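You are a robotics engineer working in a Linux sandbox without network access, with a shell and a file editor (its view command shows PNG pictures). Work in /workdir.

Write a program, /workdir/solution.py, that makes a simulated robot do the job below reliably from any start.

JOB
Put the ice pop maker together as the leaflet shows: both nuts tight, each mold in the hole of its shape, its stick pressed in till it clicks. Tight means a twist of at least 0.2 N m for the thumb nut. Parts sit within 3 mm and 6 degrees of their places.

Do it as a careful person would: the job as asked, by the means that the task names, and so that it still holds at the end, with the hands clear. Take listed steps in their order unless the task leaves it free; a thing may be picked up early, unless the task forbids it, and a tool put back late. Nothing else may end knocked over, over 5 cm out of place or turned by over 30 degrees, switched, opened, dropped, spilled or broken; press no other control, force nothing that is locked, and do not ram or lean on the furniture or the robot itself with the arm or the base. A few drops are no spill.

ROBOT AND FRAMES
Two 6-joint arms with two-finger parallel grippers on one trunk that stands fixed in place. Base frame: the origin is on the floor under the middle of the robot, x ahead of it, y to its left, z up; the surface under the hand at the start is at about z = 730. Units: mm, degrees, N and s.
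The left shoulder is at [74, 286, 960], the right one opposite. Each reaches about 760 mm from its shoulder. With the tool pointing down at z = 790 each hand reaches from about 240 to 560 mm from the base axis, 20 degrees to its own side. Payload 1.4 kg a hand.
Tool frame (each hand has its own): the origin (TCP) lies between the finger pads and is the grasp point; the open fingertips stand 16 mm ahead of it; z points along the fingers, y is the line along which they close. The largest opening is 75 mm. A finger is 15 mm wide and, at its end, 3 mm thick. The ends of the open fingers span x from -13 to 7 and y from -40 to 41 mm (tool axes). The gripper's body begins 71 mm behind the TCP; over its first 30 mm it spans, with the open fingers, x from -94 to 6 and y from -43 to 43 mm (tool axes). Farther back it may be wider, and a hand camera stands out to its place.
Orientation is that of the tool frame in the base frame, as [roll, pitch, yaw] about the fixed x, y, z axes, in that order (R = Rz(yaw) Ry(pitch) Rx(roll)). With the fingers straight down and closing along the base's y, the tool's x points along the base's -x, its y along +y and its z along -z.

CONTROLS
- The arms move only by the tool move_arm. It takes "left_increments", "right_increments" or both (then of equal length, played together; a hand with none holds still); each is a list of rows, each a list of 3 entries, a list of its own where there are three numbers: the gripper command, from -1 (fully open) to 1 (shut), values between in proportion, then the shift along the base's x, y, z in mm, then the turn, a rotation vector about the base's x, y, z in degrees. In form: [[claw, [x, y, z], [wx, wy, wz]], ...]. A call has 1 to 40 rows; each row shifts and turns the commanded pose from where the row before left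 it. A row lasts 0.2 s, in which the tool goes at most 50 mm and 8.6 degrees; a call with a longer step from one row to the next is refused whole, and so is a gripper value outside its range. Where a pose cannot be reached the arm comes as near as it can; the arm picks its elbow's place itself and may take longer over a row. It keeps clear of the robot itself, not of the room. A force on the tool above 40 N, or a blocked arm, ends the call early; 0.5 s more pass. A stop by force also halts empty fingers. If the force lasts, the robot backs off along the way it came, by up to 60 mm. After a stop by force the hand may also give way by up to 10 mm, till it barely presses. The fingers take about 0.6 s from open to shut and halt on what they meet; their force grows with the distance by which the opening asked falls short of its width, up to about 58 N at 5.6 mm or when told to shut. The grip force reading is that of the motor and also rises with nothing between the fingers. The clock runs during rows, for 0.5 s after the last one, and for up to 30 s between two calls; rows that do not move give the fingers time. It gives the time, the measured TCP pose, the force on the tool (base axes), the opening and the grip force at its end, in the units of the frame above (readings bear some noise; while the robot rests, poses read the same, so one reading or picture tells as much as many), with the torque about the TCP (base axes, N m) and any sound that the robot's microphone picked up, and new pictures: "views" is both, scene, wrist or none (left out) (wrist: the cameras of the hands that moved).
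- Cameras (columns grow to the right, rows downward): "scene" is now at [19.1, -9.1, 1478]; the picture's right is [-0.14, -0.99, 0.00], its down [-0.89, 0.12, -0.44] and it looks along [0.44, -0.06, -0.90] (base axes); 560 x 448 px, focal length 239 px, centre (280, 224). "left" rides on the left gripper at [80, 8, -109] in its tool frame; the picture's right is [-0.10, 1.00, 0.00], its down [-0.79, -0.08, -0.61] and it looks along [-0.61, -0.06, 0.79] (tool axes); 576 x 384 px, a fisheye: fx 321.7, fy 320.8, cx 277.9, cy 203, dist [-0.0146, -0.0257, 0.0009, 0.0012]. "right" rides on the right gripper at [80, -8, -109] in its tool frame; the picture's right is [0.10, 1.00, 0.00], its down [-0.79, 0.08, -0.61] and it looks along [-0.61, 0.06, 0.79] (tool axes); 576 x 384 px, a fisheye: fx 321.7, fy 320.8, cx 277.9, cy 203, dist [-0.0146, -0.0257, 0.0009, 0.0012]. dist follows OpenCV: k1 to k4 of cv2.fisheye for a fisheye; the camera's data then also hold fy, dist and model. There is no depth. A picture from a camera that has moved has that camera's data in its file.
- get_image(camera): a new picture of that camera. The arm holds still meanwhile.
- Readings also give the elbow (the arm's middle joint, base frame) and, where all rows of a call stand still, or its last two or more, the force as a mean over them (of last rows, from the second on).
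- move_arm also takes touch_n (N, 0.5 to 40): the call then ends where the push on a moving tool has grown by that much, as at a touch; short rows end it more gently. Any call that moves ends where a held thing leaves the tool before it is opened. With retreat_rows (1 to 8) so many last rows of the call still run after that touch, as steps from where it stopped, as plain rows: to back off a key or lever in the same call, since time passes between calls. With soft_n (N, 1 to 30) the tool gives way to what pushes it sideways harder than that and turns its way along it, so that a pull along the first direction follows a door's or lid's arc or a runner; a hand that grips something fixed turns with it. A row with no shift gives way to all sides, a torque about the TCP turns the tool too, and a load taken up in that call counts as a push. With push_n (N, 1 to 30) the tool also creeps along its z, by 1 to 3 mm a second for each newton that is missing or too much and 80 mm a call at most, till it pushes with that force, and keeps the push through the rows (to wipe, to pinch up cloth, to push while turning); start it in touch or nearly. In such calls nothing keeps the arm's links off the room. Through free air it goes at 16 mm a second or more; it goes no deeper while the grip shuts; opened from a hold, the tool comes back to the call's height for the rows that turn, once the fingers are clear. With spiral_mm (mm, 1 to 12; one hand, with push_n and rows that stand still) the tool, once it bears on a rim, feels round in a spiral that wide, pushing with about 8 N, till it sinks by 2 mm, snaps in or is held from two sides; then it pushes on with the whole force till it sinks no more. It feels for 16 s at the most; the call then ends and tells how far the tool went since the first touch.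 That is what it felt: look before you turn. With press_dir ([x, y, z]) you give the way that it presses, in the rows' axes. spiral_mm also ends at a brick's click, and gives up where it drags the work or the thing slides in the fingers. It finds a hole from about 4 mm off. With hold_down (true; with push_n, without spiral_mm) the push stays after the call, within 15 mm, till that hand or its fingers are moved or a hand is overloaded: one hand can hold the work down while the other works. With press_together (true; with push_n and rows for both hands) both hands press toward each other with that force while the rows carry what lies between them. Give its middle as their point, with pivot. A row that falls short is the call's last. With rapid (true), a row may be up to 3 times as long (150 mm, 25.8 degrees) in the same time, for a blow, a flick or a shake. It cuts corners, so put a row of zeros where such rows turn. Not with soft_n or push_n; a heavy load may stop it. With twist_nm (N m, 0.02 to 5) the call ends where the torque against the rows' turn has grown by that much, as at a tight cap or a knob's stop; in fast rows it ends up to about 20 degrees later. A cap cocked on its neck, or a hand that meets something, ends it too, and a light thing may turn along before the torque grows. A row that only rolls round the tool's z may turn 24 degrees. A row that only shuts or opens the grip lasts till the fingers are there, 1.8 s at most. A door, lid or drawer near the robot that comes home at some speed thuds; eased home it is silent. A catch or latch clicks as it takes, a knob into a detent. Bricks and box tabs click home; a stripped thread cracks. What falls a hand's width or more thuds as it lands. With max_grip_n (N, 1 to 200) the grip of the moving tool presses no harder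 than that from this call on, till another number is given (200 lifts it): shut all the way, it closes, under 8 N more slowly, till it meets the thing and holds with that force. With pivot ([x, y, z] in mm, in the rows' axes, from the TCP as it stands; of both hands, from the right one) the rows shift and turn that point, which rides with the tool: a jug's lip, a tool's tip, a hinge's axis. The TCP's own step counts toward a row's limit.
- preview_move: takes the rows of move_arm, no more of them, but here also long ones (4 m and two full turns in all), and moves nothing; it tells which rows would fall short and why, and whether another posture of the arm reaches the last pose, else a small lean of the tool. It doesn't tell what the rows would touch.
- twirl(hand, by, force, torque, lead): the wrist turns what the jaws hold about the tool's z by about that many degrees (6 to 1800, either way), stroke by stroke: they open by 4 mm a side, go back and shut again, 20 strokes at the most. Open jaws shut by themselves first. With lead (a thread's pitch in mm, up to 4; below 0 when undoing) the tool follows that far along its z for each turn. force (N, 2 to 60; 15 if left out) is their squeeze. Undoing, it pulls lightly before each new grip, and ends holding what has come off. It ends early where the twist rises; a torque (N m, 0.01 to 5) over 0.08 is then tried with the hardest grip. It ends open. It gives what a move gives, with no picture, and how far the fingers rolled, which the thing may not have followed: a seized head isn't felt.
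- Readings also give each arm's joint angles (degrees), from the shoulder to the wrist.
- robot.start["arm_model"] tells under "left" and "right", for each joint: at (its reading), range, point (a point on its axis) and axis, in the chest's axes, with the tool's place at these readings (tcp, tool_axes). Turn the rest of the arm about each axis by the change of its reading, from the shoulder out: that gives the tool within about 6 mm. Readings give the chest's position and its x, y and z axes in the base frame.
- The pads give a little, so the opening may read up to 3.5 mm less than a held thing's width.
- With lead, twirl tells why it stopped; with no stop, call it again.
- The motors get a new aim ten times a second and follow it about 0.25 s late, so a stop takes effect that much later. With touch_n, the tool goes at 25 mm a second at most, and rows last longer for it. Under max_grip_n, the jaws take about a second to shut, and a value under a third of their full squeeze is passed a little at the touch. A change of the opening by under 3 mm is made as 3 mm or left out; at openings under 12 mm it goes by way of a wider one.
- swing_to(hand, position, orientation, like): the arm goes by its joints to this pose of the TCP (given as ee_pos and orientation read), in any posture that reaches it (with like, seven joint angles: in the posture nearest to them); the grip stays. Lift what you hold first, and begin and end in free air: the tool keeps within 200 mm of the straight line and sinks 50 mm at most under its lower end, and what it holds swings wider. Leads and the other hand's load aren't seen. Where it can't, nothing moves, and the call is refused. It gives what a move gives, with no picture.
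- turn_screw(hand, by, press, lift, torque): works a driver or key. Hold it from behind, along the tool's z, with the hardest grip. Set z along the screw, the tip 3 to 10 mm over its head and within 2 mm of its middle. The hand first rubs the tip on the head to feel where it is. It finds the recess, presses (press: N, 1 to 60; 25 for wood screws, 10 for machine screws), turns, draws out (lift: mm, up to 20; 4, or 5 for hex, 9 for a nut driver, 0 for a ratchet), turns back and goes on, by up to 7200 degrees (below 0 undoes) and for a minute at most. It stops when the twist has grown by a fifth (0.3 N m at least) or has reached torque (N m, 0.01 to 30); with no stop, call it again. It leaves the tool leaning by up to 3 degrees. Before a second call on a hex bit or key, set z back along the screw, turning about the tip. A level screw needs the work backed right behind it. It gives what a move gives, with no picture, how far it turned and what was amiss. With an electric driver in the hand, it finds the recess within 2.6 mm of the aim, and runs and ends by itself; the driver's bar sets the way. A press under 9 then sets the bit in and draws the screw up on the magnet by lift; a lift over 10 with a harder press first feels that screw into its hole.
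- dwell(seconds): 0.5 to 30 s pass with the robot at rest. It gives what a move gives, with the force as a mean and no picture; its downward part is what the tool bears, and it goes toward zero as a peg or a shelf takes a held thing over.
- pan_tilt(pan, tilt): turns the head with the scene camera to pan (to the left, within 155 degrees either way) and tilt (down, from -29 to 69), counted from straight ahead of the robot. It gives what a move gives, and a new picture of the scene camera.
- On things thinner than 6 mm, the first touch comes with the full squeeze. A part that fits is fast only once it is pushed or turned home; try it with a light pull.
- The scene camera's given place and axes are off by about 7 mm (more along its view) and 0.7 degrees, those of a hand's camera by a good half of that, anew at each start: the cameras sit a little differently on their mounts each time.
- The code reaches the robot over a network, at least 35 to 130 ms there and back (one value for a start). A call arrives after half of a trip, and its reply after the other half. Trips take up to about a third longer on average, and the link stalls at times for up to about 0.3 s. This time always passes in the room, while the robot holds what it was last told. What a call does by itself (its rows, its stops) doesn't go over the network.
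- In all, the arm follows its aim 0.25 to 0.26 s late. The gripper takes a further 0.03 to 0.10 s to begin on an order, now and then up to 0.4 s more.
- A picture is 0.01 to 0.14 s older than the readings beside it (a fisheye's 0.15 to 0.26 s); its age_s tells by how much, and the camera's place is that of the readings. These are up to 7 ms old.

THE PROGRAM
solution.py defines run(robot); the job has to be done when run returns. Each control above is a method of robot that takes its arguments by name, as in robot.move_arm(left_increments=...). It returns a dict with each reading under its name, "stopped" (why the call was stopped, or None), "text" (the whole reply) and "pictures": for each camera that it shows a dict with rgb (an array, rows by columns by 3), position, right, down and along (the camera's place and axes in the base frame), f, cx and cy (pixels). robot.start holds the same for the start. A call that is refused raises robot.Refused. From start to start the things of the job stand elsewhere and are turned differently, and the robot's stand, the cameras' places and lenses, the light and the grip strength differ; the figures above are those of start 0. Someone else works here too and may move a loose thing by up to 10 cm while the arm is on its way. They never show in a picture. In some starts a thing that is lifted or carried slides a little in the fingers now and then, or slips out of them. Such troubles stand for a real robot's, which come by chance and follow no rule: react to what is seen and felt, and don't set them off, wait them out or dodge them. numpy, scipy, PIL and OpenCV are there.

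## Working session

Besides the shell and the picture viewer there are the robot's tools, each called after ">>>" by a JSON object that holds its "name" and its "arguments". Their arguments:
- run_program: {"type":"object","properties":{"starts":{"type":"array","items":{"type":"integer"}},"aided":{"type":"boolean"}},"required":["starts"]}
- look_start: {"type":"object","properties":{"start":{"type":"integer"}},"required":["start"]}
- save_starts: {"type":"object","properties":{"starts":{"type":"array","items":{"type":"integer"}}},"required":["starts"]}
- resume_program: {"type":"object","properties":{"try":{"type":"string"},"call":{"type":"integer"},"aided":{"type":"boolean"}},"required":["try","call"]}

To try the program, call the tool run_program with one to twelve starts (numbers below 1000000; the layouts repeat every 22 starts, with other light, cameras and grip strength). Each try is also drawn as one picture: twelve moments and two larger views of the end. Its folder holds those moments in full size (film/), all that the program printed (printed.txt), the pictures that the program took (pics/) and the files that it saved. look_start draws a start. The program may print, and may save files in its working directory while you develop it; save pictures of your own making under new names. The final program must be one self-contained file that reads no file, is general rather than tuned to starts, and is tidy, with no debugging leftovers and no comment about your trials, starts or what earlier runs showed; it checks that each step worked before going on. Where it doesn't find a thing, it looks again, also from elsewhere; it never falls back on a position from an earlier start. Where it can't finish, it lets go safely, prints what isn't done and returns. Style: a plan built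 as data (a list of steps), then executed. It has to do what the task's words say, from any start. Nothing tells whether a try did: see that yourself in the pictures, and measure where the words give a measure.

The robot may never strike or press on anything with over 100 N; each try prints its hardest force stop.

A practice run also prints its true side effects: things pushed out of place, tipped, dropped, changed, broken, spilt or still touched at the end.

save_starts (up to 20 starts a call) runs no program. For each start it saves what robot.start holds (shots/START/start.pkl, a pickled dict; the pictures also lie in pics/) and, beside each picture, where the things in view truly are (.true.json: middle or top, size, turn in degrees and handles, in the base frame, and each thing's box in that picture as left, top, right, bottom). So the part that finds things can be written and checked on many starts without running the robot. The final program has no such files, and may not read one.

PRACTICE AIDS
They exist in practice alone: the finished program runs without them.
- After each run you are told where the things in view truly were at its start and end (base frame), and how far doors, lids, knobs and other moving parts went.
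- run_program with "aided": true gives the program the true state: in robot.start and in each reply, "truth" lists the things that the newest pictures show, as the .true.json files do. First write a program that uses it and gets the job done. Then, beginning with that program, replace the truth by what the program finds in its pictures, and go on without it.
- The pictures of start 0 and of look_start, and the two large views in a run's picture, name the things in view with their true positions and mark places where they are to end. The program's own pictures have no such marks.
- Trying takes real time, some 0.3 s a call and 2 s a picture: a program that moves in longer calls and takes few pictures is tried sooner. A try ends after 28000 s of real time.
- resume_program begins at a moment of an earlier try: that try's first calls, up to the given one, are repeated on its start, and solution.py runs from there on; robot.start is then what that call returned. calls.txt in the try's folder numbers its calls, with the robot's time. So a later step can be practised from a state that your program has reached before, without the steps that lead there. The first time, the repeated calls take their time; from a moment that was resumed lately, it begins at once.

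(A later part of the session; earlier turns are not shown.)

```bash
cd /workdir; cat src/a_geom.py src/b_shapes.py src/b_things.py src/c_camera.py
```

```text
"""Assembles the ice pop maker: stands, plate, nuts, molds and sticks, in the leaflet's order.

Every picture refines one estimate of the arms' errors and of the parts' poses, by fitting models
of the parts to their edges. Grasps and paths are chosen against that estimate.
Units are mm, degrees and N; a pose is a 4 x 4 matrix.
"""
import collections
import contextlib
import copy
import functools
import itertools
import math

import cv2
import numpy as np
from scipy.spatial import ConvexHull
from scipy.spatial.distance import cdist
from scipy.spatial.transform import Rotation

# ------------------------------------------------------------------ poses and arm kinematics

RAD = math.pi / 180
X, Y, Z = np.eye(3)
DOWN = np.diag([-1.0, 1.0, -1.0])
HANDS = ("left", "right")
SIDE = {"left": -1, "right": 1}
OTHER = {"left": "right", "right": "left"}
ARM_FOOT = {hand: np.array([60.0, -300.0 * side, 960.0]) for hand, side in SIDE.items()}
JOINT_RANGE = np.array([[-148, 173], [-30, 118], [2, 160], [-88, 88], [2, 178], [-118, 118]], float)
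UPPER_ARM, FOREARM, WRIST = 264.0, np.array([245.0, 0.0, 60.0]), 74.0
WRIST_TO_TCP = np.array([44.0, 0.0, 166.3])
FULL_OPEN = 75.0


def norm(v):
    return np.sqrt(np.einsum("...i,...i", v, v))


def unit(v):
    return v / np.maximum(norm(v), 1e-12)[..., None]


def skew(v):
    return np.array([[0.0, -v[2], v[1]], [v[2], 0.0, -v[0]], [-v[1], v[0], 0.0]])


def turn(rotation_vector):
    return cv2.Rodrigues(np.asarray(rotation_vector, float) * RAD)[0]


def turn_of(R):
    return Rotation.from_matrix(R).as_rotvec(degrees=True)


def rot(axis, degrees):
    """Turns about a unit axis, for one angle or an array of them."""
    a, K = np.asarray(degrees, float)[..., None, None] * RAD, skew(axis)
    return np.eye(3) + np.sin(a) * K + (1 - np.cos(a)) * (K @ K)


def pose(R=np.eye(3), at=(0, 0, 0)):
    T = np.zeros(np.broadcast_shapes(np.shape(R)[:-2], np.shape(at)[:-1]) + (4, 4))
    T[..., :3, :3], T[..., :3, 3], T[..., 3, 3] = R, at, 1
    return T


def invert(T):
    R = np.swapaxes(T[..., :3, :3], -1, -2)
    return pose(R, -(R @ T[..., :3, 3:])[..., 0])


def apply(T, points):
    """Points (3, or n x 3) as moved by a pose, or by each of an array of poses."""
    points = np.asarray(points, float)
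    if points.ndim == 1:
        return T[..., :3, :3] @ points + T[..., :3, 3]
    return points @ np.swapaxes(T[..., :3, :3], -1, -2) + T[..., None, :3, 3]


def shifted(T, by):
    return pose(T[..., :3, :3], T[..., :3, 3] + by)


def twist(change, about=np.zeros(3)):
    """The pose that shifts by change[:3] and turns by change[3:] about a point."""
    R = turn(change[3:])
    return pose(R, change[:3] + about - R @ about)


def carried(change_about, about):
    """The matrix that restates a small shift and turn about one point as one about another."""
    return np.block([[np.eye(3), skew(change_about - about) * RAD], [np.zeros((3, 3)), np.eye(3)]])


def in_axes(R):
    return np.kron(np.eye(2), R)


def gap(A, B):
    """The shift and the turn that lead from pose A to pose B."""
    return B[:3, 3] - A[:3, 3], turn_of(B[:3, :3] @ A[:3, :3].T)


def between(A, B, mm, degrees):
    """Poses along the straight way from A to B, B included, at most mm and degrees apart."""
    shift, rotation = gap(A, B)
    n = max(1, math.ceil(max(norm(shift) / mm, norm(rotation) / degrees)))
    return [pose(turn(rotation * i / n) @ A[:3, :3], A[:3, 3] + shift * i / n) for i in range(1, n + 1)]


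def angle(a, b):
    return math.degrees(math.acos(np.clip(unit(a) @ unit(b), -1, 1)))


def azimuth(v):
    return math.degrees(math.atan2(v[1], v[0]))


def links(hand, q):
    """At joint angles q (... x 6): the tool's pose, a point on each joint's axis, and the axes."""
    side = SIDE[hand]
    swing, lift, elbow, bend, lean, roll = np.moveaxis(q, -1, 0)
    R1 = rot(Z, side * swing)
    R4 = R1 @ rot(Y, lift + elbow + bend - 180)
    tool = R4 @ rot(X, -side * (lean - 90)) @ rot(Z, -side * roll) @ DOWN
    steps = [ARM_FOOT[hand] + 0 * R1[..., 0], 20 * R1[..., 0], UPPER_ARM * (R1 @ rot(Y, lift))[..., 2],
             R1 @ rot(Y, lift + elbow - 90) @ FOREARM, -WRIST * R4[..., 2], 0 * R1[..., 0]]
    points = np.cumsum(np.stack(steps, -2), -2)
    axes = np.stack([side * R1[..., 2], *[R1[..., 1]] * 3, -side * R4[..., 0], side * tool[..., 2]], -2)
    return pose(tool, points[..., 5, :] + tool @ WRIST_TO_TCP), points, axes


def joints(hand, T):
    """Joint angles for tool poses (... x 4 x 4), and the degrees left to the nearest limit."""
    side, R = SIDE[hand], T[..., :3, :3]
    wrist = T[..., :3, 3] - R @ WRIST_TO_TCP - ARM_FOOT[hand]
    swing = np.arctan2(wrist[..., 1], wrist[..., 0])
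    c, s = np.cos(swing)[..., None], np.sin(swing)[..., None]
    M = R @ DOWN
    out, across, up = c * M[..., 0, :] + s * M[..., 1, :], c * M[..., 1, :] - s * M[..., 0, :], M[..., 2, :]
    pitch = np.arctan2(out[..., 2], up[..., 2])
    lean = np.arcsin(np.clip(-across[..., 2], -1, 1))
    roll = np.arctan2(across[..., 0], across[..., 1])
    reach = np.hypot(wrist[..., 0], wrist[..., 1]) + WRIST * np.sin(pitch) - 20
    rise = wrist[..., 2] + WRIST * np.cos(pitch)
    fore = norm(FOREARM)
    cosine = (reach ** 2 + rise ** 2 - UPPER_ARM ** 2 - fore ** 2) / (2 * UPPER_ARM * fore)
    bend = np.arccos(np.clip(cosine, -1, 1))
    lift = np.arctan2(reach, rise) - np.arctan2(fore * np.sin(bend), UPPER_ARM + fore * np.cos(bend))
    elbow = bend + math.atan2(FOREARM[2], FOREARM[0])
    q = np.stack([side * swing, lift, elbow, (pitch - lift - elbow) % (2 * math.pi) - math.pi,
                  math.pi / 2 - side * lean, -side * roll], -1) / RAD
    room = np.minimum(q - JOINT_RANGE[:, 0], JOINT_RANGE[:, 1] - q).min(-1)
    return q, np.minimum(room, np.where(cosine < 1, bend / RAD - 14, -14 - 100 * (cosine - 1)))
# ------------------------------------------------------------------ shapes


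def ring(length, width, radius, z, centre=(0, 0)):
    """A level rectangle with rounded corners, anticlockwise."""
    radius = min(radius, length / 2, width / 2)
    count = 1 if radius == 0 else 8 if radius == length / 2 else 5
    arcs = []
    for k, (sx, sy) in enumerate(((1, 1), (-1, 1), (-1, -1), (1, -1))):
        a = (k + np.linspace(0, 1, count)) * math.pi / 2
        arcs.append(np.c_[sx * (length / 2 - radius) + radius * np.cos(a) + centre[0],
                          sy * (width / 2 - radius) + radius * np.sin(a) + centre[1], np.full(count, z)])
    points = np.vstack(arcs)
    return points[norm(points - np.roll(points, 1, 0)) > 1e-6]


def slab(length, width, low, high, radius=0, centre=(0, 0)):
    return np.vstack([ring(length, width, radius, low, centre), ring(length, width, radius, high, centre)])


def block(xs, ys, zs):
    return np.array(list(itertools.product(xs, ys, zs)), float)


def strew(a, b, step):
    """Points along the segment from a to b, and the share of a step that each stands for."""
    count = max(1, round(norm(b - a) / step))
    return a + (b - a) * ((np.arange(count) + 0.5) / count)[:, None], norm(b - a) / count / step


def scattered(points, count):
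    """The indices of so many points that lie far from each other."""
    chosen, apart = [], np.full(len(points), np.inf)
    for _ in range(count):
        chosen.append(apart.argmax())
        apart = np.minimum(apart, norm(points - points[chosen[-1]]))
    return chosen


class Solid:
    """A convex solid, given by its corners."""

    def __init__(self, corners):
        self.hull = ConvexHull(corners)
        self.corners = corners[self.hull.vertices]
        keep = np.unique(np.round(self.hull.equations / (1, 1, 1, 30), 3), axis=0, return_index=True)[1]
        self.normals, self.offsets = self.hull.equations[keep, :3], self.hull.equations[keep, 3]
        self.low, self.high = self.corners.min(0), self.corners.max(0)
        self.centre = (self.low + self.high) / 2
        self.radius = norm(self.corners - self.centre).max()

    def distance(self, points):
        return (points @ self.normals.T + self.offsets).max(-1)

    def skin(self, count):
        """Points spread evenly over the faces, and their normals."""
        triangles = self.hull.points[self.hull.simplices]
        sides = triangles[:, 1:] - triangles[:, :1]
        areas = np.cumsum(norm(np.cross(sides[:, 0], sides[:, 1])) / 2)
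        face = np.searchsorted(areas, (np.arange(count) + 0.5) / count * areas[-1])
        mix = np.arange(count)[:, None] * (0.754878, 0.569840) % 1
        mix = np.where(mix.sum(1, keepdims=True) > 1, 1 - mix, mix)
        return triangles[face, 0] + (mix[..., None] * sides[face]).sum(1), self.hull.equations[face, :3]

    def creases(self):
        hull = self.hull
        for face, (corners, neighbours) in enumerate(zip(hull.simplices, hull.neighbors)):
            for k, other in enumerate(neighbours):
                n1, n2 = hull.equations[face, :3], hull.equations[other, :3]
                if other > face and n1 @ n2 < 0.9995:
                    yield hull.points[corners[k - 1]], hull.points[corners[k - 2]], n1, n2


class Shape:
    """A union of convex solids. Rims outline pockets; holes go through the first solid."""

    def __init__(self, colour, solids, rims=(), holes=(), step=3.0, fitted=None):
        self.colour, self.step = colour, step
        self.solids = [Solid(corners) for corners in solids]
        self.corners = np.vstack([solid.corners for solid in self.solids])
        self.low, self.high = self.corners.min(0), self.corners.max(0)
        self.centre = (self.low + self.high) / 2
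        self.radius = norm(self.corners - self.centre).max()
        self.holes = [Solid(np.vstack([loop + 50 * Z, loop - 50 * Z])) for loop in holes]
        edges = [(k, *crease) for k, solid in enumerate(self.solids) for crease in solid.creases()]
        loops = [(loop, Z) for loop in (*rims, *holes)]
        loops += [(loop * (1, 1, 0) + self.solids[0].low * Z, -Z) for loop in holes]
        for loop, face in loops:
            edges += [(-1, a, b, face, unit(np.cross(Z, b - a))) for a, b in zip(loop, np.roll(loop, -1, 0))]
        rows = []
        for owner, a, b, n1, n2 in edges:
            points, share = strew(a, b, step)
            rows.append(np.c_[points, np.tile(np.r_[unit(b - a), n1, n2, share, owner], (len(points), 1))])
        rows = np.vstack(rows)
        for k, solid in enumerate(self.solids):
            rows = rows[(solid.distance(rows[:, :3]) > 0.05) | (rows[:, 13] == k) | (rows[:, 13] < 0)]
        self.outline = np.vstack([self.corners, rows[:, :3]])
        rows = rows[fitted(rows[:, :3])] if fitted else rows
        self.points, self.tangents, self.faces_a, self.faces_b = np.split(rows[:, :12], 4, axis=1)
        self.shares = rows[:, 12]

    @functools.lru_cache(maxsize=None)
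    def skin(self, count):
        """Points spread evenly over the outside, their normals, and the area that each stands for."""
        area = sum(solid.hull.area for solid in self.solids) / count / 12
        points, normals = map(np.vstack, zip(*(solid.skin(round(solid.hull.area / area)) for solid in self.solids)))
        outside = (self.distance(points + 0.2 * normals, 1) > 0) & (self.distance(points, 1) < 0.1)
        points, normals = points[outside], normals[outside]
        chosen = scattered(np.c_[points, 3 * normals], count)
        return points[chosen], normals[chosen], area * len(points) / count

    def probes(self):
        """The points of the edges by which nearness to other shapes is judged."""
        return self.outline[scattered(self.outline, 80 if self.radius < 110 else 220)]

    def depth(self, eye, rays, swell=-0.15):
        """How far unit rays from the eye go before they meet the shape."""
        depth = np.full(len(rays), np.inf)
        for k, solid in enumerate(self.solids):
            to_centre = solid.centre - eye
            i = np.flatnonzero(to_centre @ to_centre - (rays @ to_centre) ** 2 < (solid.radius + swell + 1) ** 2)
            if not len(i):
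                continue
            slope = rays[i] @ solid.normals.T
            cut = (swell - solid.normals @ eye - solid.offsets) / np.where(abs(slope) < 1e-9, 1e-9, slope)
            enter = np.where(slope < -1e-9, cut, 0).max(1).clip(0)
            leave = np.where(slope < -1e-9, np.inf, cut).min(1)
            hit = enter < leave
            i, enter, leave = i[hit], enter[hit], leave[hit]
            near, far = eye + rays[i] * enter[:, None], eye + rays[i] * leave[:, None]
            for hole in self.holes if k == 0 else ():
                enter[np.maximum(hole.distance(near), hole.distance(far)) < 0] = np.inf
            depth[i] = np.minimum(depth[i], enter)
        return depth

    def distance(self, points, within):
        """The distance of points from the shape, where that is less than within."""
        distance = np.full(len(points), float(within))
        for k, solid in enumerate(self.solids):
            i = np.flatnonzero(((points > solid.low - within) & (points < solid.high + within)).all(1))
            if len(i):
                own = solid.distance(points[i])
                for hole in self.holes if k == 0 else ():
                    own = np.maximum(own, -hole.distance(points[i]))
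                distance[i] = np.minimum(distance[i], own)
        return distance
# ------------------------------------------------------------------ the things and the robot

TABLE = 730.0
FORMS = {"round": ("red", 40, 40, 20), "square": ("yellow", 36, 36, 8), "flat": ("green", 48, 26, 8)}
HOLES = [(form, side * np.array([x, 43.0, 0])) for form, x in (("round", 66), ("square", 0), ("flat", -66))
         for side in (1, -1)]
STUD_X, SOCKET_FLOOR, SOCKET_TOP, STAND_TOP, STUD_TOP, PLATE_TOP = 118.0, 20.0, 35.0, 71.0, 88.0, 5.0
COLLAR, MOLD_TOP, PLUG, CAP, STICK_TOP, NUT_TOP = 72.2, 89.0, 55.4, 62.4, 108.0, 18.5
BOARD_TOP, RACK_TOP = 8.0, 71.4
RACK_HOLES = [np.array([x, y, RACK_TOP]) for x in (-75, 0, 75) for y in (15, 90)]


def section(form, grown, z, centre=(0, 0)):
    length, width, radius = FORMS[form][1:]
    return ring(length + 2 * grown, width + 2 * grown, radius + grown, z, centre)


def loft(form, *levels):
    return np.vstack([section(form, grown, z) for grown, z in levels])


def mold_shape(form):
    solids = [loft(form, (-4.6, 0), (0, COLLAR)), loft(form, (0, COLLAR), (0, MOLD_TOP)),
              loft(form, (4, COLLAR), (4, COLLAR + 2.7))]
    return Shape(FORMS[form][0], solids, rims=[section(form, -2.1, MOLD_TOP)])


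def stick_shape(form):
    outline = [(7.6, CAP + 4)] + [(2.8 + 7.8 * math.cos(a), 99.9 + 7.8 * math.sin(a))
                                  for a in np.linspace(0, math.pi / 2, 5)]
    handle = np.vstack([block((-x, x), (-5.5, 5.5), (z,)) for x, z in outline])
    plug = loft(form, (-4.7, PLUG), (-3, PLUG + 2.5), (-3, CAP))
    return Shape(FORMS[form][0], [slab(10, 3, 0, PLUG), plug, loft(form, (2, CAP), (2, CAP + 4)), handle])


def plate_shape():
    return Shape("white", [slab(272, 154, 0, PLATE_TOP, 12), slab(46, 10, PLATE_TOP, 22)],
                 rims=[ring(6.8, 6.8, 3.4, PLATE_TOP, (x, 0)) for x in (STUD_X, -STUD_X)],
                 holes=[section(form, 0.5, PLATE_TOP, at) for form, at in HOLES], step=4)


def base_shape():
    body = [ring(280 - 2 * inset, 160 - 2 * inset, max(7 - inset, 0.5), z)
            for inset, low in ((0, 9), (1.2, 4.5), (4.5, 1.2), (9, 0)) for z in (low, 22.5 - low)]
    sockets = [(x, 0) for x in (STUD_X, -STUD_X)]
    return Shape("sky", [np.vstack(body)] + [slab(21, 65, 22.5, SOCKET_TOP, 0, at) for at in sockets],
                 rims=[ring(14, 58, 0, SOCKET_TOP, at) for at in sockets])


def rack_shape():
    solids = [slab(288.5, 269, 0, BOARD_TOP), block((-110, 110), (-20, 125), (RACK_TOP - 4.5, RACK_TOP))]
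    solids += [block((102 * end, 110 * end), (-20, 125), (BOARD_TOP, RACK_TOP - 4.5)) for end in (1, -1)]
    solids += [slab(66.8, 22.5, BOARD_TOP, 20.4, 0, (x, -80)) for x in (0, 95)]
    return Shape("wood", solids, rims=[ring(14.6, 14.6, 7.3, RACK_TOP, at) for at in RACK_HOLES], step=5)


SHAPES = {
    "base": base_shape(),
    "plate": plate_shape(),
    "rack": rack_shape(),
    "board": Shape("wood", [slab(288.5, 278.5, 0, BOARD_TOP)]
                   + [slab(10, 120, BOARD_TOP, 20, 0, (x, 65)) for x in (100, -100)], step=5),
    "leaflet": Shape("white", [np.vstack([block((0, 4), (-210, 210), (2,)), block((157, 161), (-210, 210), (260,))])],
                     step=10),
    "platform": Shape("dark", [block((-80, 162), (-432, 432), (794, 859))], step=10,
                      fitted=lambda points: (points[:, 0] > 161) & (abs(points[:, 1]) < 400)),
    "stand": Shape("white", [slab(12.2, 56, 0, STAND_TOP), slab(5, 5, STAND_TOP, STUD_TOP, 2.5)]),
    "nut": Shape("blue", [slab(25, 25, 0, NUT_TOP, 12.5)]),
    **{form + " mold": mold_shape(form) for form in FORMS},
    **{form + " stick": stick_shape(form) for form in FORMS},
}
FIXTURES = ("leaflet", "platform")
PARTS = [kind for kind in SHAPES if kind not in ("base", "rack", "board", "plate", *FIXTURES)]
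SHAPES["assembly"] = Shape("white", [slab(272, 154, 22, 96, 12), slab(184, 130, 96, 158, 12)], step=8)


def finger_shape(side):
    """A finger in the tool's frame, its pad in the plane y = 0."""
    levels = [block(xs, (side * inner, side * outer), (z,)) for z, xs, inner, outer in (
        (15.5, (-4.5, 5.8), 0, 2.6), (12.5, (-8.5, 5.9), 0, 3.3), (-7.6, (-23, 5.1), 0, 7.2),
        (-33, (-53.2, 7), 3.1, 14.8), (-47, (-85, 7.5), 4, 21), (-66, (-94, 8), 4, 23))]
    return Shape("dark", [np.vstack(pair) for pair in zip(levels, levels[1:])], step=1.5)


ARM_BALL, UPPER_BALLS = 44.0, 10
FINGERS = {side: finger_shape(side) for side in (1, -1)}
PALM = Shape("dark", [block((-94, 6), (-44, 44), (-84, -58)), block((-94, -74), (-20, 20), (-106, -84)),
                      slab(60, 60, -170, -84, 30, (-44, 0))], step=8)
CAMERA = Shape("dark", [block((62, 96), (-25, 25), (-134, -99)), block((-20, 62), (-16, 16), (-128, -108))], step=8)
MAST = Shape("dark", [slab(80, 80, 860, 1500, 40, (-26, 0))], step=50)


def arm_balls(hand, q):
    """The centres of balls that fill an arm, each of radius ARM_BALL."""
    _, points, axes = links(hand, q)
    foot, shoulder, elbow, bend, wrist, _ = np.moveaxis(points, -2, 0)
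    along = unit(bend - elbow)
    knuckle = elbow + 58 * np.cross(along, axes[..., 1, :]) + 14 * along
    spans = ((foot - 60 * Z, shoulder, 2), (shoulder, elbow, 8), (elbow, knuckle, 2), (knuckle, bend, 8),
             (bend, wrist, 3), (wrist, wrist + 45 * SIDE[hand] * axes[..., 4, :], 2))
    return np.concatenate([np.linspace(a, b, count, axis=-2) for a, b, count in spans], -2)
# ------------------------------------------------------------------ pictures and edges

# For each colour: a feature that is high on it (u and v are red less green and green less blue,
# as shares of their sum), the least value that it has on the thing, and its least drop at the outline.
COLOURS = {
    "red": (lambda u, v, light: u - 0.6 * abs(v), 0.12, 0.08),
    "green": (lambda u, v, light: np.minimum(-u, v), 0.06, 0.07),
    "yellow": (lambda u, v, light: v - 0.3 * u.clip(0) + 2 * (u + 0.02).clip(None, 0), 0.165, 0.06),
    "blue": (lambda u, v, light: 0.6 * u.clip(None, 0) - v, 0.06, 0.04),
    "sky": (lambda u, v, light: -u - 2 * v.clip(0), 0.06, 0.05),
    "white": (lambda u, v, light: 0.3 * np.minimum(light, 0.35) - abs(u) - 0.4 * abs(v), 0.048, 0.022),
    "wood": (lambda u, v, light: v - 0.5 * abs(u) + 0.04 * light, 0.068, 0.03),
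    "dark": (lambda u, v, light: -0.4 * light - abs(u) - abs(v), -0.26, 0.06),
}
FAR = 1e5


def feature(colour, rgb):
    red, green, blue = np.moveaxis(rgb, -1, 0)
    total = red + green + blue + 12
    return COLOURS[colour][0]((red - green) / total, (green - blue) / total, total / 777)


def ramp(value, low, high):
    return np.clip((value - low) / (high - low), 0, 1)


def sample(image, pixels, how=cv2.INTER_LINEAR):
    """The image's values at an array of pixels (rows x columns x 2)."""
    return cv2.remap(image, pixels.astype(np.float32), None, how, borderMode=cv2.BORDER_REPLICATE)


class Picture:
    """A picture with its lens; T is the camera's pose."""

    def __init__(self, name, data):
        self.name, self.rgb = name, data["rgb"].astype(np.float32)
        self.focal = np.array([data["f"], data.get("fy", data["f"])])
        self.middle = np.array([data["cx"], data["cy"]])
        self.lens = data.get("dist")
        self.size = np.array(self.rgb.shape[1::-1])
        R = Rotation.from_matrix(np.c_[data["right"], data["down"], data["along"]]).as_matrix()
        self.told = self.T = pose(R, data["position"])
        self.cover = np.full(self.rgb.shape[:2], FAR, np.float32)

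    def bent(self, a):
        k, square = self.lens, a * a
        return a * (1 + square * (k[0] + square * (k[1] + square * (k[2] + square * k[3]))))

    def pixels(self, points):
        p = (points - self.T[:3, 3]) @ self.T[:3, :3]
        if self.lens is None:
            return p[..., :2] / np.maximum(p[..., 2:], 1) * self.focal + self.middle
        off = np.hypot(p[..., 0], p[..., 1]) + 1e-9
        scale = self.bent(np.minimum(np.arctan2(off, p[..., 2]), 1.5)) / off
        return p[..., :2] * scale[..., None] * self.focal + self.middle

    def rays(self, pixels):
        flat = (pixels - self.middle) / self.focal
        if self.lens is None:
            return unit(np.c_[flat, np.ones(len(flat))]) @ self.T[:3, :3].T
        a = off = norm(flat) + 1e-9
        for _ in range(8):
            a = a + off - self.bent(a)
        return np.c_[flat * (np.sin(a) / off)[:, None], np.cos(a)] @ self.T[:3, :3].T

    def at_height(self, pixels, z):
        rays = self.rays(pixels)
        return self.T[:3, 3] + rays * ((z - self.T[2, 3]) / np.minimum(rays[:, 2], -1e-3))[:, None]

    def hide(self, clouds, margin):
        """Notes that convex pieces of the robot, each a cloud of points, hide what lies behind them."""
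        for cloud in clouds:
            cloud = cloud[unit(cloud - self.T[:3, 3]) @ self.T[:3, 2] > 0.1]
            if len(cloud) > 2:
                outline = cv2.convexHull(self.pixels(cloud).clip(-2000, 2000).round().astype(np.int32))
                mask = cv2.fillConvexPoly(np.zeros(self.cover.shape, np.uint8), outline, 1)
                mask = cv2.polylines(mask, [outline], True, 1, 2 * margin) > 0
                self.cover[mask] = np.minimum(self.cover[mask], norm(cloud - self.T[:3, 3]).min())

    def shows(self, pixels, distances):
        """Whether what lies that far off at these pixels is in the picture and not behind the robot."""
        inside = ((pixels > 4) & (pixels < self.size - 5)).all(-1)
        if self.lens is not None:
            inside &= norm((pixels - self.middle) / self.focal) < 0.98
        whole = np.clip(pixels + 0.5, 0, self.size - 1).astype(int)
        return inside & (self.cover[whole[..., 1], whole[..., 0]] > distances)


def depth_of(shape, T, eye, rays):
    """How far rays from the eye go before they meet a shape at pose T."""
    depth = np.full(len(rays), np.inf)
    to_centre = apply(T, shape.centre) - eye
    near = to_centre @ to_centre - (rays @ to_centre) ** 2 < (shape.radius + 1) ** 2
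    if near.any():
        depth[near] = shape.depth(apply(invert(T), eye), rays[near] @ T[:3, :3])
    return depth


class Edges:
    """The edges of a shape that a picture should show: outlines, and borders of lit top faces."""

    def __init__(self, picture, shape, T, others):
        self.picture, self.shape = picture, shape
        eye = picture.T[:3, 3]
        to_eye = apply(invert(T), eye) - shape.points
        front_a, front_b = (to_eye * shape.faces_a).sum(1) > 0, (to_eye * shape.faces_b).sum(1) > 0
        up_a, up_b = shape.faces_a @ T[2, :3], shape.faces_b @ T[2, :3]
        outline = front_a != front_b
        lit = (np.maximum(up_a * front_a, up_b * front_b) > 0.8) & (abs(up_a - up_b) > 0.6)
        i = np.flatnonzero(outline | lit)
        points = apply(T, shape.points[i])
        shown = picture.shows(picture.pixels(points), norm(points - eye))
        i, points = i[shown], points[shown]
        distance, rays = norm(points - eye), unit(points - eye)
        darker = (shape.faces_a[i] - shape.faces_b[i]) * np.sign(up_b - up_a)[i, None]
        away = np.where(outline[i, None], shape.faces_a[i] + shape.faces_b[i], darker) @ T[:3, :3].T
        across = np.cross(rays, shape.tangents[i] @ T[:3, :3].T)
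        spacing = norm(across) * shape.shares[i] * shape.step * picture.focal[0] / distance
        across = unit(across) * np.sign((across * away).sum(1))[:, None]
        outer = unit(rays + across * 2.5 / picture.focal[0])
        seen = depth_of(shape, T, eye, rays) > distance - 1.5
        behind = depth_of(shape, T, eye, outer)
        alike = np.isfinite(behind)
        for other, T_other in others:
            j = np.flatnonzero(seen)
            both = depth_of(other, T_other, eye, np.vstack([rays[j], outer[j]])).reshape(2, -1)
            seen[j] = (both[0] > distance[j] - 1.5) & (both[1] > distance[j] - 8)
            alike[j] = np.where(both[1] < behind[j], other.colour == shape.colour, alike[j])
            behind[j] = np.minimum(behind[j], both[1])
        by_colour = outline[i] & ~alike
        self.index, self.by_colour = i, by_colour
        self.across, self.weights = across @ T[:3, :3], np.minimum(spacing / 4, 1.0)
        self.keep(seen & (by_colour | lit[i]))

    def keep(self, which):
        self.index, self.by_colour = self.index[which], self.by_colour[which]
        self.across, self.weights = self.across[which], self.weights[which]

    def search(self, T, covariance, limit):
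        """Looks across each edge for steps of the right kind, as far as the pose is in doubt."""
        picture, shape = self.picture, self.shape
        points = apply(T, shape.points[self.index])
        pixels = picture.pixels(points)
        slopes = np.stack([picture.pixels(points + 0.01 * axis) - pixels for axis in (X, Y, Z)], 2) / 0.01
        along = unit((slopes @ (shape.tangents[self.index] @ T[:3, :3].T)[..., None])[..., 0])
        normal = along[:, ::-1] * (1, -1)
        normal *= np.sign((normal * (slopes @ (self.across @ T[:3, :3].T)[..., None])[..., 0]).sum(1))[:, None]
        slopes = (normal[..., None] * slopes).sum(1)
        J = self.jacobian = np.c_[slopes, np.cross(points - apply(T, shape.centre), slopes) * RAD, self.by_colour]
        self.reach = math.ceil(np.clip(2.2 * np.sqrt(np.percentile((J @ covariance * J).sum(1), 90)), 3, limit))
        offsets = np.arange(-self.reach - 2.5, self.reach + 2.6, 0.5)
        line = pixels[:, None] + normal[:, None] * offsets[:, None]
        rgb = sum(sample(picture.rgb, line + along[:, None] * aside, cv2.INTER_CUBIC) for aside in (-1.2, 0, 1.2)) / 3
        rgb = rgb.clip(0)
        step = rgb[:, 5:-3] - rgb[:, 3:-5]
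        strength = np.where(self.by_colour[:, None], norm(step), -step.sum(2) / math.sqrt(3))
        value, (least, drop) = feature(shape.colour, rgb), COLOURS[shape.colour][1:]
        inside, outside = value[:, 1:-9], value[:, 9:-1]
        gate = np.where(self.by_colour[:, None], ramp(inside - outside, drop / 2, drop), 1.0)
        gate *= ramp(np.maximum(inside, value[:, 3:-7]), least - drop / 2, least)
        gate *= picture.shows(line[:, 5:-5], norm(points - picture.T[:3, 3])[:, None])
        before, peak, after = strength[:, :-2], strength[:, 1:-1], strength[:, 2:]
        top = (peak > before) & (peak >= after)
        self.found = offsets[5:-5] + top * 0.25 * (before - after) / np.minimum(before - 2 * peak + after, -1e-6)
        self.trust = top * gate * ramp(peak, 3, 12) * (1 + peak / 30)
        best = np.argsort(-self.trust, axis=1)[:, :6]
        self.found, self.trust = np.take_along_axis(self.found, best, 1), np.take_along_axis(self.trust, best, 1)

    def match(self, expected, spread):
        """Where each edge most likely lies, given where it is expected, and its weight."""
        odds = self.trust * np.exp(-0.5 * ((self.found - expected[:, None]) / spread) ** 2)
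        total = odds.sum(1) + 1e-9
        return (odds * self.found).sum(1) / total, self.weights * total / (total + 0.25)
```

```bash
cd /workdir; cat src/d_world.py
```

```text
# ------------------------------------------------------------------ the estimate of arms and things

LEVEL = np.array([1, 1, 0, 0, 0, 1.0])
BALL = unit(block((-1, 0, 1), (-1, 0, 1), (-1, 0, 1))[np.arange(27) != 13])


def read_pose(reply, hand):
    R = Rotation.from_euler("xyz", reply[hand + "_orientation"], degrees=True).as_matrix()
    return pose(R, reply[hand + "_ee_pos"])


@functools.lru_cache(maxsize=None)
def clouds(shape):
    return [np.vstack([solid.corners, solid.skin(60)[0]]) for solid in shape.solids]


class Arm:
    """An arm's readings, and the errors that lie between them and the truth."""

    FOOT, ZERO, MOUNT, FLEX, PLAY, DRIFT = (slice(6 * k, 6 * k + 6) for k in range(6))
    TYPICAL = np.r_[np.zeros(18), 0, 0.04, 0.03, 0.28, 0.35, 0, 0.135, 0.17, 0.17, 0.14, 0.18, 0.05, np.zeros(6)]
    SPREAD = np.r_[9, 9, 9, 0.7, 0.7, 0.7, 1, 1.2, 1.2, 3, 3, 3, 3, 3, 3, 0.4, 0.4, 0.4,
                   0, 0.015, 0.02, 0.12, 0.2, 0, 0.04, 0.08, 0.08, 0.06, 0.06, 0.04, 0.04, 0.03, 0.04, 0.07, 0.07, 0.07]
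    BENDING = np.array([0.15, 0.15, 0.2, 0.35, 0.35, 0.35])
    MASSES = np.array([1.4, 1.0, 0.45, 0.4, 0.7])

    def __init__(self, hand, first, reply):
        self.hand, self.slot = hand, np.arange(first, first + 36)
        self.errors = self.TYPICAL.copy()
        self.q, self.slack = joints(hand, read_pose(reply, hand))[0], np.zeros(6)
        self.load, self.span = None, 0.0
        self.read(reply)

    def read(self, reply):
        """Takes a reply's readings; returns how far the joints went."""
        self.reading, self.opening = read_pose(reply, self.hand), reply[self.hand + "_gripper_width"]
        travel = joints(self.hand, self.reading)[0] - self.q
        self.q, self.slack = self.q + travel, np.clip(self.slack + travel / 0.135, -1, 1)
        return norm(travel)

    def strains(self, q, slack):
        """The torque of gravity on each joint, and the side of its play at which the joint rests."""
        T, points, axes = links(self.hand, q)
        centres = np.vstack([(points[1:5] + points[2:]) / 2, apply(T, (-40, 0, -90))])
        weights = np.triu(np.tile(self.MASSES, (6, 1)), -1) * 9.81e-3
        arms = weights @ centres - weights.sum(1)[:, None] * points
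        torques = axes[:, 1] * arms[:, 0] - axes[:, 0] * arms[:, 1]
        side = np.tanh(torques / 0.1)
        return torques, side - (1 - abs(side)) * slack

    def bias(self, q, slack):
        torques, side = self.strains(q, slack)
        e = self.errors
        return e[self.ZERO] + e[self.DRIFT] + e[self.FLEX] * torques + e[self.PLAY] * side

    @property
    def foot(self):
        return twist(self.errors[self.FOOT], ARM_FOOT[self.hand])

    def true(self, q, slack):
        return self.foot @ links(self.hand, q + self.bias(q, slack))[0]

    @property
    def T(self):
        return self.true(self.q, self.slack)

    def nearly(self, q):
        """The tool's true poses at some joint readings, near enough for planning."""
        return self.foot @ links(self.hand, q + self.offset)[0]

    def balls(self, q):
        return apply(self.foot, arm_balls(self.hand, q + self.offset).reshape(-1, 3)).reshape(*q.shape[:-1], -1, 3)

    @property
    def offset(self):
        return self.bias(self.q, self.slack)

    def solve(self, T):
        """The joint readings, near enough for planning, at which the tool is truly at T, and their room."""
        q, room = joints(self.hand, invert(self.foot) @ T)
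        q = q - self.offset
        return q, np.minimum(room, np.minimum(q - JOINT_RANGE[:, 0], JOINT_RANGE[:, 1] - q).min(-1))

    def reading_for(self, T):
        """What the arm will read when its tool has gone from here to the true pose T."""
        true = joints(self.hand, invert(self.foot) @ T)[0]
        way = true - self.q - self.bias(self.q, self.slack)
        slack = np.clip(self.slack + way / 0.06, -1, 1)
        return links(self.hand, true - self.bias(self.q + way, slack))[0]

    def jacobian(self, about):
        """How the errors shift and turn the tool, about a point."""
        _, points, axes = links(self.hand, self.q + self.errors[self.ZERO])
        each = np.c_[np.cross(axes, about - points) * RAD, axes].T
        torques, side = self.strains(self.q, self.slack)
        return np.hstack([carried(ARM_FOOT[self.hand], about), each, np.zeros((6, 6)), each * torques, each * side, each])

    def fingers(self):
        return [(FINGERS[side], self.T @ pose(at=Y * side * self.opening / 2)) for side in (1, -1)]


class Body:
    """A thing at pose T. While a hand holds it, grip is its pose in the tool's frame.

    Evidence is how much of its edges the last pictures should show, support the share that they did show.
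    Once it is built in, home names its place.
    """

    def __init__(self, kind, slot):
        self.kind, self.shape, self.slot = kind, SHAPES[kind], slot
        self.T, self.arm, self.grip = np.eye(4), None, None
        self.support = self.evidence = self.bore = 0.0
        self.doubted, self.home = False, None

    @property
    def centre(self):
        return apply(self.T, self.shape.centre)


class World:
    """Arms, scene camera and things, with the covariance of their errors (a Kalman filter)."""

    CAMERA = np.arange(72, 78)

    def __init__(self, reply):
        self.arms = {hand: Arm(hand, 36 * k, reply) for k, hand in enumerate(HANDS)}
        self.scene, self.bodies = np.zeros(6), []
        self.table, self.floor = np.array([[150.0, -700], [800, 700]]), TABLE
        self.casts = {name: [] for name in ("scene", *HANDS)}
        self.P = np.diag(np.r_[Arm.SPREAD, Arm.SPREAD, 5, 5, 8, 0.7, 0.7, 0.7] ** 2)
        self.add("platform", np.eye(4), np.array([1, 1, 2, 0.1, 0.1, 0.1]))

    def read(self, reply):
        for arm in self.arms.values():
            kept, i = math.exp(-arm.read(reply) / 20), arm.slot[Arm.DRIFT]
            arm.errors[Arm.DRIFT] *= kept
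            self.P[i] *= kept
            self.P[:, i] *= kept
            self.P[i, i] += (1 - kept ** 2) * Arm.SPREAD[Arm.DRIFT] ** 2
        self.refresh()

    def refresh(self):
        for body in self.bodies:
            if body.arm:
                body.T = body.arm.T @ body.grip

    def all(self, kind):
        return [body for body in self.bodies if kind in body.kind]

    def one(self, kind):
        return next(iter(self.all(kind)), None)

    def add(self, kind, T, spread):
        body = Body(kind, len(self.P) + np.arange(6))
        self.P = np.pad(self.P, (0, 6))
        self.bodies.append(body)
        self.put(body, T, spread)
        return body

    def remove(self, body):
        kept = np.setdiff1d(np.arange(len(self.P)), body.slot)
        self.P = self.P[np.ix_(kept, kept)]
        self.bodies.remove(body)
        for other in self.bodies:
            other.slot = np.searchsorted(kept, other.slot)

    def put(self, body, T, spread, arm=None, axes=np.eye(3), about=None):
        """Starts a thing's estimate anew, at rest or in an arm's hand."""
        if body.arm and body.arm.load is body:
            body.arm.load = None
        body.T, body.arm = T, arm
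        if arm:
            body.grip, arm.load, arm.span = invert(arm.T) @ T, body, arm.opening
        self.P[body.slot] = self.P[:, body.slot] = 0
        self.loosen([body], spread, axes, about)

    def pass_to(self, body, arm):
        """Notes that a thing rides with an arm from now on, or with none."""
        before = self.jacobian(body, body.centre)
        if body.arm and body.arm.load is body:
            body.arm.load = None
        body.arm = arm
        if arm:
            body.grip, arm.load, arm.span = invert(arm.T) @ body.T, body, arm.opening
        after, G = self.jacobian(body, body.centre), np.eye(len(self.P))
        G[body.slot] += np.linalg.solve(after[:, body.slot], before - after)
        self.P = G @ self.P @ G.T

    def tie(self, body, T, holder, spread, axes, about):
        """Takes in that an arm or a thing keeps a thing at T, give or take spread along and about some axes."""
        H = self.jacobian(body, about)
        if isinstance(holder, Arm):
            H[:, holder.slot] -= holder.jacobian(about)
        else:
            H -= self.jacobian(holder, about)
        way = T @ invert(body.T)
        self.learn(in_axes(axes.T) @ H, in_axes(axes.T) @ np.r_[apply(way, about) - about, turn_of(way[:3, :3])], spread)

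    def jolt(self, arm):
        """Allows that an arm bends under a load, or springs back from one."""
        i = arm.slot[Arm.DRIFT]
        self.P[i, i] += Arm.BENDING ** 2

    def loosen(self, bodies, spread, axes=np.eye(3), about=None):
        """Allows that things may have shifted and turned together by about that much."""
        G = np.zeros((len(self.P), 6))
        for body in bodies:
            lever = carried(bodies[0].centre if about is None else about, body.centre)
            G[body.slot] = in_axes(body.T[:3, :3].T) @ lever @ in_axes(axes) * spread
        self.P += G @ G.T

    def jacobian(self, body, about):
        """How the errors shift and turn a thing, about a point."""
        H = np.zeros((6, len(self.P)))
        H[:, body.slot] = carried(body.centre, about) @ in_axes(body.T[:3, :3])
        if body.arm:
            H[:, body.arm.slot] = body.arm.jacobian(about)
        return H

    def camera_jacobian(self, picture, about, moving=True):
        H, arm = np.zeros((6, len(self.P))), self.arms.get(picture.name)
        if arm and moving:
            H[:, arm.slot] = arm.jacobian(about)
        slot = arm.slot[Arm.MOUNT] if arm else self.CAMERA
        H[:, slot] = carried(picture.T[:3, 3], about) @ in_axes(picture.T[:3, :3])
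        return H

    def correct(self, change):
        for arm in self.arms.values():
            arm.errors += change[arm.slot]
        self.scene += change[self.CAMERA]
        for body in self.bodies:
            own = twist(change[body.slot], body.shape.centre)
            body.T = body.T @ own
            if body.arm:
                body.grip = body.grip @ own
        self.refresh()

    def learn(self, H, surprise, noise):
        """Takes in that H times the errors is known to be surprise, give or take noise."""
        gain = np.linalg.solve(H @ self.P @ H.T + np.diag(np.square(noise)), H @ self.P).T
        self.correct(gain @ surprise)
        self.P -= gain @ H @ self.P

    def picture(self, name, data):
        """A picture just taken, with the robot's own parts in it marked."""
        picture = Picture(name, data)
        if name in self.arms:
            arm = self.arms[name]
            picture.q, picture.slack, picture.tool = arm.q, arm.slack, arm.T
            picture.mount = invert(arm.reading) @ picture.told
        self.aim(picture)
        self.mask(picture)
        self.balance(picture)
        return picture

    def balance(self, picture):
        """Takes a camera's colour cast out, going by the robot's own grey parts."""
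        if picture.name in self.arms:
            patch = block((7,), np.linspace(8, 13, 5), np.linspace(-50, -28, 12))
            fingers = zip(self.arms[picture.name].fingers(), (1, -1))
            grey = np.vstack([apply(T, patch * (1, side, 1)) for (_, T), side in fingers])
        else:
            grey = block(np.linspace(60, 140, 8), np.linspace(-200, 200, 30), (859,))
        colours = sample(picture.rgb, picture.pixels(grey)[None])[0]
        self.casts[picture.name].append(np.median(colours / (colours.mean(1, keepdims=True) + 1e-3), 0))
        picture.rgb /= np.median(self.casts[picture.name], 0).clip(0.85, 1.15).astype(np.float32)

    def aim(self, picture):
        arm = self.arms.get(picture.name)
        if arm:
            picture.T = arm.true(picture.q, picture.slack) @ picture.mount @ twist(arm.errors[Arm.MOUNT])
        else:
            picture.T = picture.told @ twist(self.scene)

    def mask(self, picture):
        picture.cover[:] = FAR
        for arm in self.arms.values():
            own = arm.hand == picture.name
            pieces = arm.fingers() + [(PALM, arm.T), (CAMERA, arm.T)][:1 if own else 2]
            picture.hide([apply(T, cloud) for shape, T in pieces for cloud in clouds(shape)], 2 if own else 3)
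            if not own:
                picture.hide([centre + BALL * ARM_BALL for centre in arm.balls(arm.q)], 3)

    def sights(self, pictures, bodies, current, with_fingers):
        """For each thing in each picture: the thing, its edges, its pose, and how the errors move it there."""
        for picture in pictures:
            self.aim(picture)
            for body in bodies:
                others = [(other.shape, other.T) for other in self.bodies if other is not body]
                edges = Edges(picture, body.shape, body.T, others)
                if edges.weights.sum() > 4:
                    H = self.jacobian(body, body.centre)
                    yield body, edges, body.T, H - self.camera_jacobian(picture, body.centre) * current
            if with_fingers and picture.name in self.arms:
                for shape, T in self.arms[picture.name].fingers():
                    bare = copy.copy(picture)
                    bare.cover = np.full_like(picture.cover, FAR)
                    edges = Edges(bare, shape, T, [])
                    edges.keep(edges.by_colour & (shape.points[edges.index, 2] > -25))
                    yield None, edges, T, -self.camera_jacobian(picture, apply(T, shape.centre), moving=False)

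    def fit(self, pictures, bodies=None, current=True, with_fingers=False):
        """Refines the estimate by the edges in pictures; those that are not current leave the arms alone."""
        bodies = [body for body in self.bodies if body.kind != "leaflet"] if bodies is None else bodies
        total, limit, absent = np.zeros(len(self.P)), 40.0, []
        for body in bodies:
            body.support = body.evidence = 0.0
        for _ in range(6):
            sights = [sight for sight in self.sights(pictures, bodies, current, with_fingers) if sight[0] not in absent]
            if not sights:
                self.correct(-total)
                return
            H = np.vstack([np.vstack([sight[3], np.zeros(len(self.P))]) for sight in sights])
            own = [0.12, 0.12, 0.12, 0.12, 0.12, 0.12, 0.2] if current else [0.6, 0.6, 0.6, 0.3, 0.3, 0.3, 0.2]
            S = H @ self.P @ H.T + np.diag(np.tile(own, len(sights)) ** 2)
            blocks = [slice(7 * k, 7 * k + 7) for k in range(len(sights))]
            for (_, edges, T, _), k in zip(sights, blocks):
                edges.search(T, S[k, k], limit)
            pull, strength, supports = anneal([sight[1] for sight in sights], blocks, S, H @ total)
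            change = self.P @ H.T @ pull - total
            self.correct(change)
            total += change
            moved = max(abs(sight[1].jacobian @ (H[k] @ change)).max() for sight, k in zip(sights, blocks))
            for body in set(sight[0] for sight in sights) - {None}:
                mine = np.array([each for sight, each in zip(sights, supports) if sight[0] is body])
                body.support, body.evidence = mine[:, 0].sum() / mine[:, 1].sum(), mine[:, 1].sum()
            unseen = [body for body in bodies if body not in absent and body.evidence and body.support < 0.3]
            if limit < 40:
                absent += unseen
            if moved < 1.5 and not unseen:
                break
            limit = float(np.clip(moved, 3, limit / 2))
        self.P -= self.P @ H.T @ np.linalg.solve(np.eye(len(S)) + strength @ S, strength) @ H @ self.P
        self.P = (self.P + self.P.T) / 2
        for picture in pictures:
            self.aim(picture)

    def refit(self, pictures, body):
        """Seeks the edges of a thing at rest farther off, and takes what is found if it matches well."""
        part, start, least, P = body.kind in PARTS, body.T, body.evidence / 2, self.P.copy()
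        best = max(body.support, 0.55), start, body.support, body.evidence, P
        for shift in [np.zeros(3)] if part else block((0, -35, 35), (0, -25, 25), (0,)):
            self.P = P.copy()
            self.put(body, shifted(start, shift), np.array([4, 4, 2, 4, 4, 6] if part else [12, 12, 0.5, 0.1, 0.1, 3]))
            self.fit(pictures, [body], current=False)
            if body.support > best[0] and body.evidence >= least:
                best = body.support, body.T, body.support, body.evidence, self.P
        _, body.T, body.support, body.evidence, self.P = best

    def built(self):
        return [body for body in self.bodies if body.home]

    def shake(self, amount=1.0):
        """Allows that the assembly has slid on the table, and rocked on its stands."""
        base, built = self.one("base"), self.built()
        self.loosen([base] + built, amount * np.array([1, 1, 0.05, 0.02, 0.02, 0.5]))
        self.loosen(built, amount * np.array([0.4, 0.4, 0.15, 0.5, 0.2, 0.1]), base.T[:3, :3], base.centre)
        for body in built:
            self.loosen([body], np.full(6, 0.15 * math.sqrt(amount)))

    def visible(self, picture, points):
        eye = picture.T[:3, 3]
        distances, rays = norm(points - eye), unit(points - eye)
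        seen = picture.shows(picture.pixels(points), distances)
        for body in self.bodies:
            seen &= depth_of(body.shape, body.T, eye, rays) > distances - 1.5
        return seen

    def coloured(self, picture, body):
        """The share of a thing's visible side that has its colour in a picture."""
        points = apply(body.T, body.shape.skin(120)[0])
        points = points[self.visible(picture, points)]
        if len(points) < 12:
            return 1.0
        least, drop = COLOURS[body.shape.colour][1:]
        values = feature(body.shape.colour, sample(picture.rgb, picture.pixels(points)[None]))
        return (values > least - drop / 3).mean()

    def watch(self, pictures):
        """Follows things that have shifted a little, and casts doubt on those that are gone."""
        for _ in range(2):
            evidence = sum(body.evidence for body in self.built())
            if evidence > 60 and sum(body.support * body.evidence for body in self.built()) < 0.5 * evidence:
                self.shake(6)
                self.fit(pictures, [self.one("base")] + self.built())
        for body in self.bodies:
            part = body.kind in PARTS
            if body.kind in FIXTURES or body.evidence < (25 if part else 150) or body.support > 0.35:
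                continue
            if not body.arm:
                self.refit(pictures, body)
            if part and body.support < 0.3:
                body.doubted |= min(self.coloured(picture, body) for picture in pictures) < 0.6
            body.doubted |= body.support < 0.15 and not part

    def turn_up(self, pictures, nut):
        """Turns a nut's model over if the pictures show its bore on top; tells whether it did."""
        for picture in pictures:
            eye = apply(invert(nut.T), picture.T[:3, 3])
            under = eye[2] < NUT_TOP / 2
            height = 0 if under else NUT_TOP
            points = apply(nut.T, np.vstack([ring(2 * r, 2 * r, r, height) for r in (1, 3, 8)]))
            pixels_a_mm = abs(eye[2] - height) / (eye @ eye) * picture.focal[0]
            if pixels_a_mm > 0.35 and self.visible(picture, points).all():
                middle, inner, outer = sample(picture.rgb, picture.pixels(points)[None])[0, :, 2].reshape(3, -1)
                dark = min(middle.min(), inner.min()) < 0.62 * np.median(outer)
                nut.bore += pixels_a_mm * (3 if dark else -1) * (1 if under else -1)
        if nut.bore < 0:
            self.put(nut, nut.T @ pose(rot(X, 180), NUT_TOP * Z), np.array([1, 1, 1, 2, 2, 2.0]))
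            nut.bore *= -1
            return True
        return False


def anneal(all_edges, blocks, S, already):
    """Matches edges ever more strictly. S is the covariance of their shifts, already what was applied."""
    shift, strength, drive = np.zeros(len(S)), np.zeros_like(S), np.zeros(len(S))
    for share in np.linspace(0, 1, 9):
        supports = []
        for edges, k in zip(all_edges, blocks):
            J, spread = edges.jacobian, (0.55 * edges.reach) ** (1 - share) * 0.7 ** share
            found, weights = edges.match(J @ shift[k], spread)
            supports.append((weights.sum(), edges.weights.sum()))
            weights = weights * ramp(weights.sum() / edges.weights.sum(), 0.15, 0.5) / spread ** 2
            strength[k, k] = J.T @ (J * weights[:, None])
            drive[k] = J.T @ (weights * found) + strength[k, k] @ already[k]
        pull = np.linalg.solve(np.eye(len(S)) + strength @ S, drive)
        shift = S @ pull - already
    return pull, strength, supports
```

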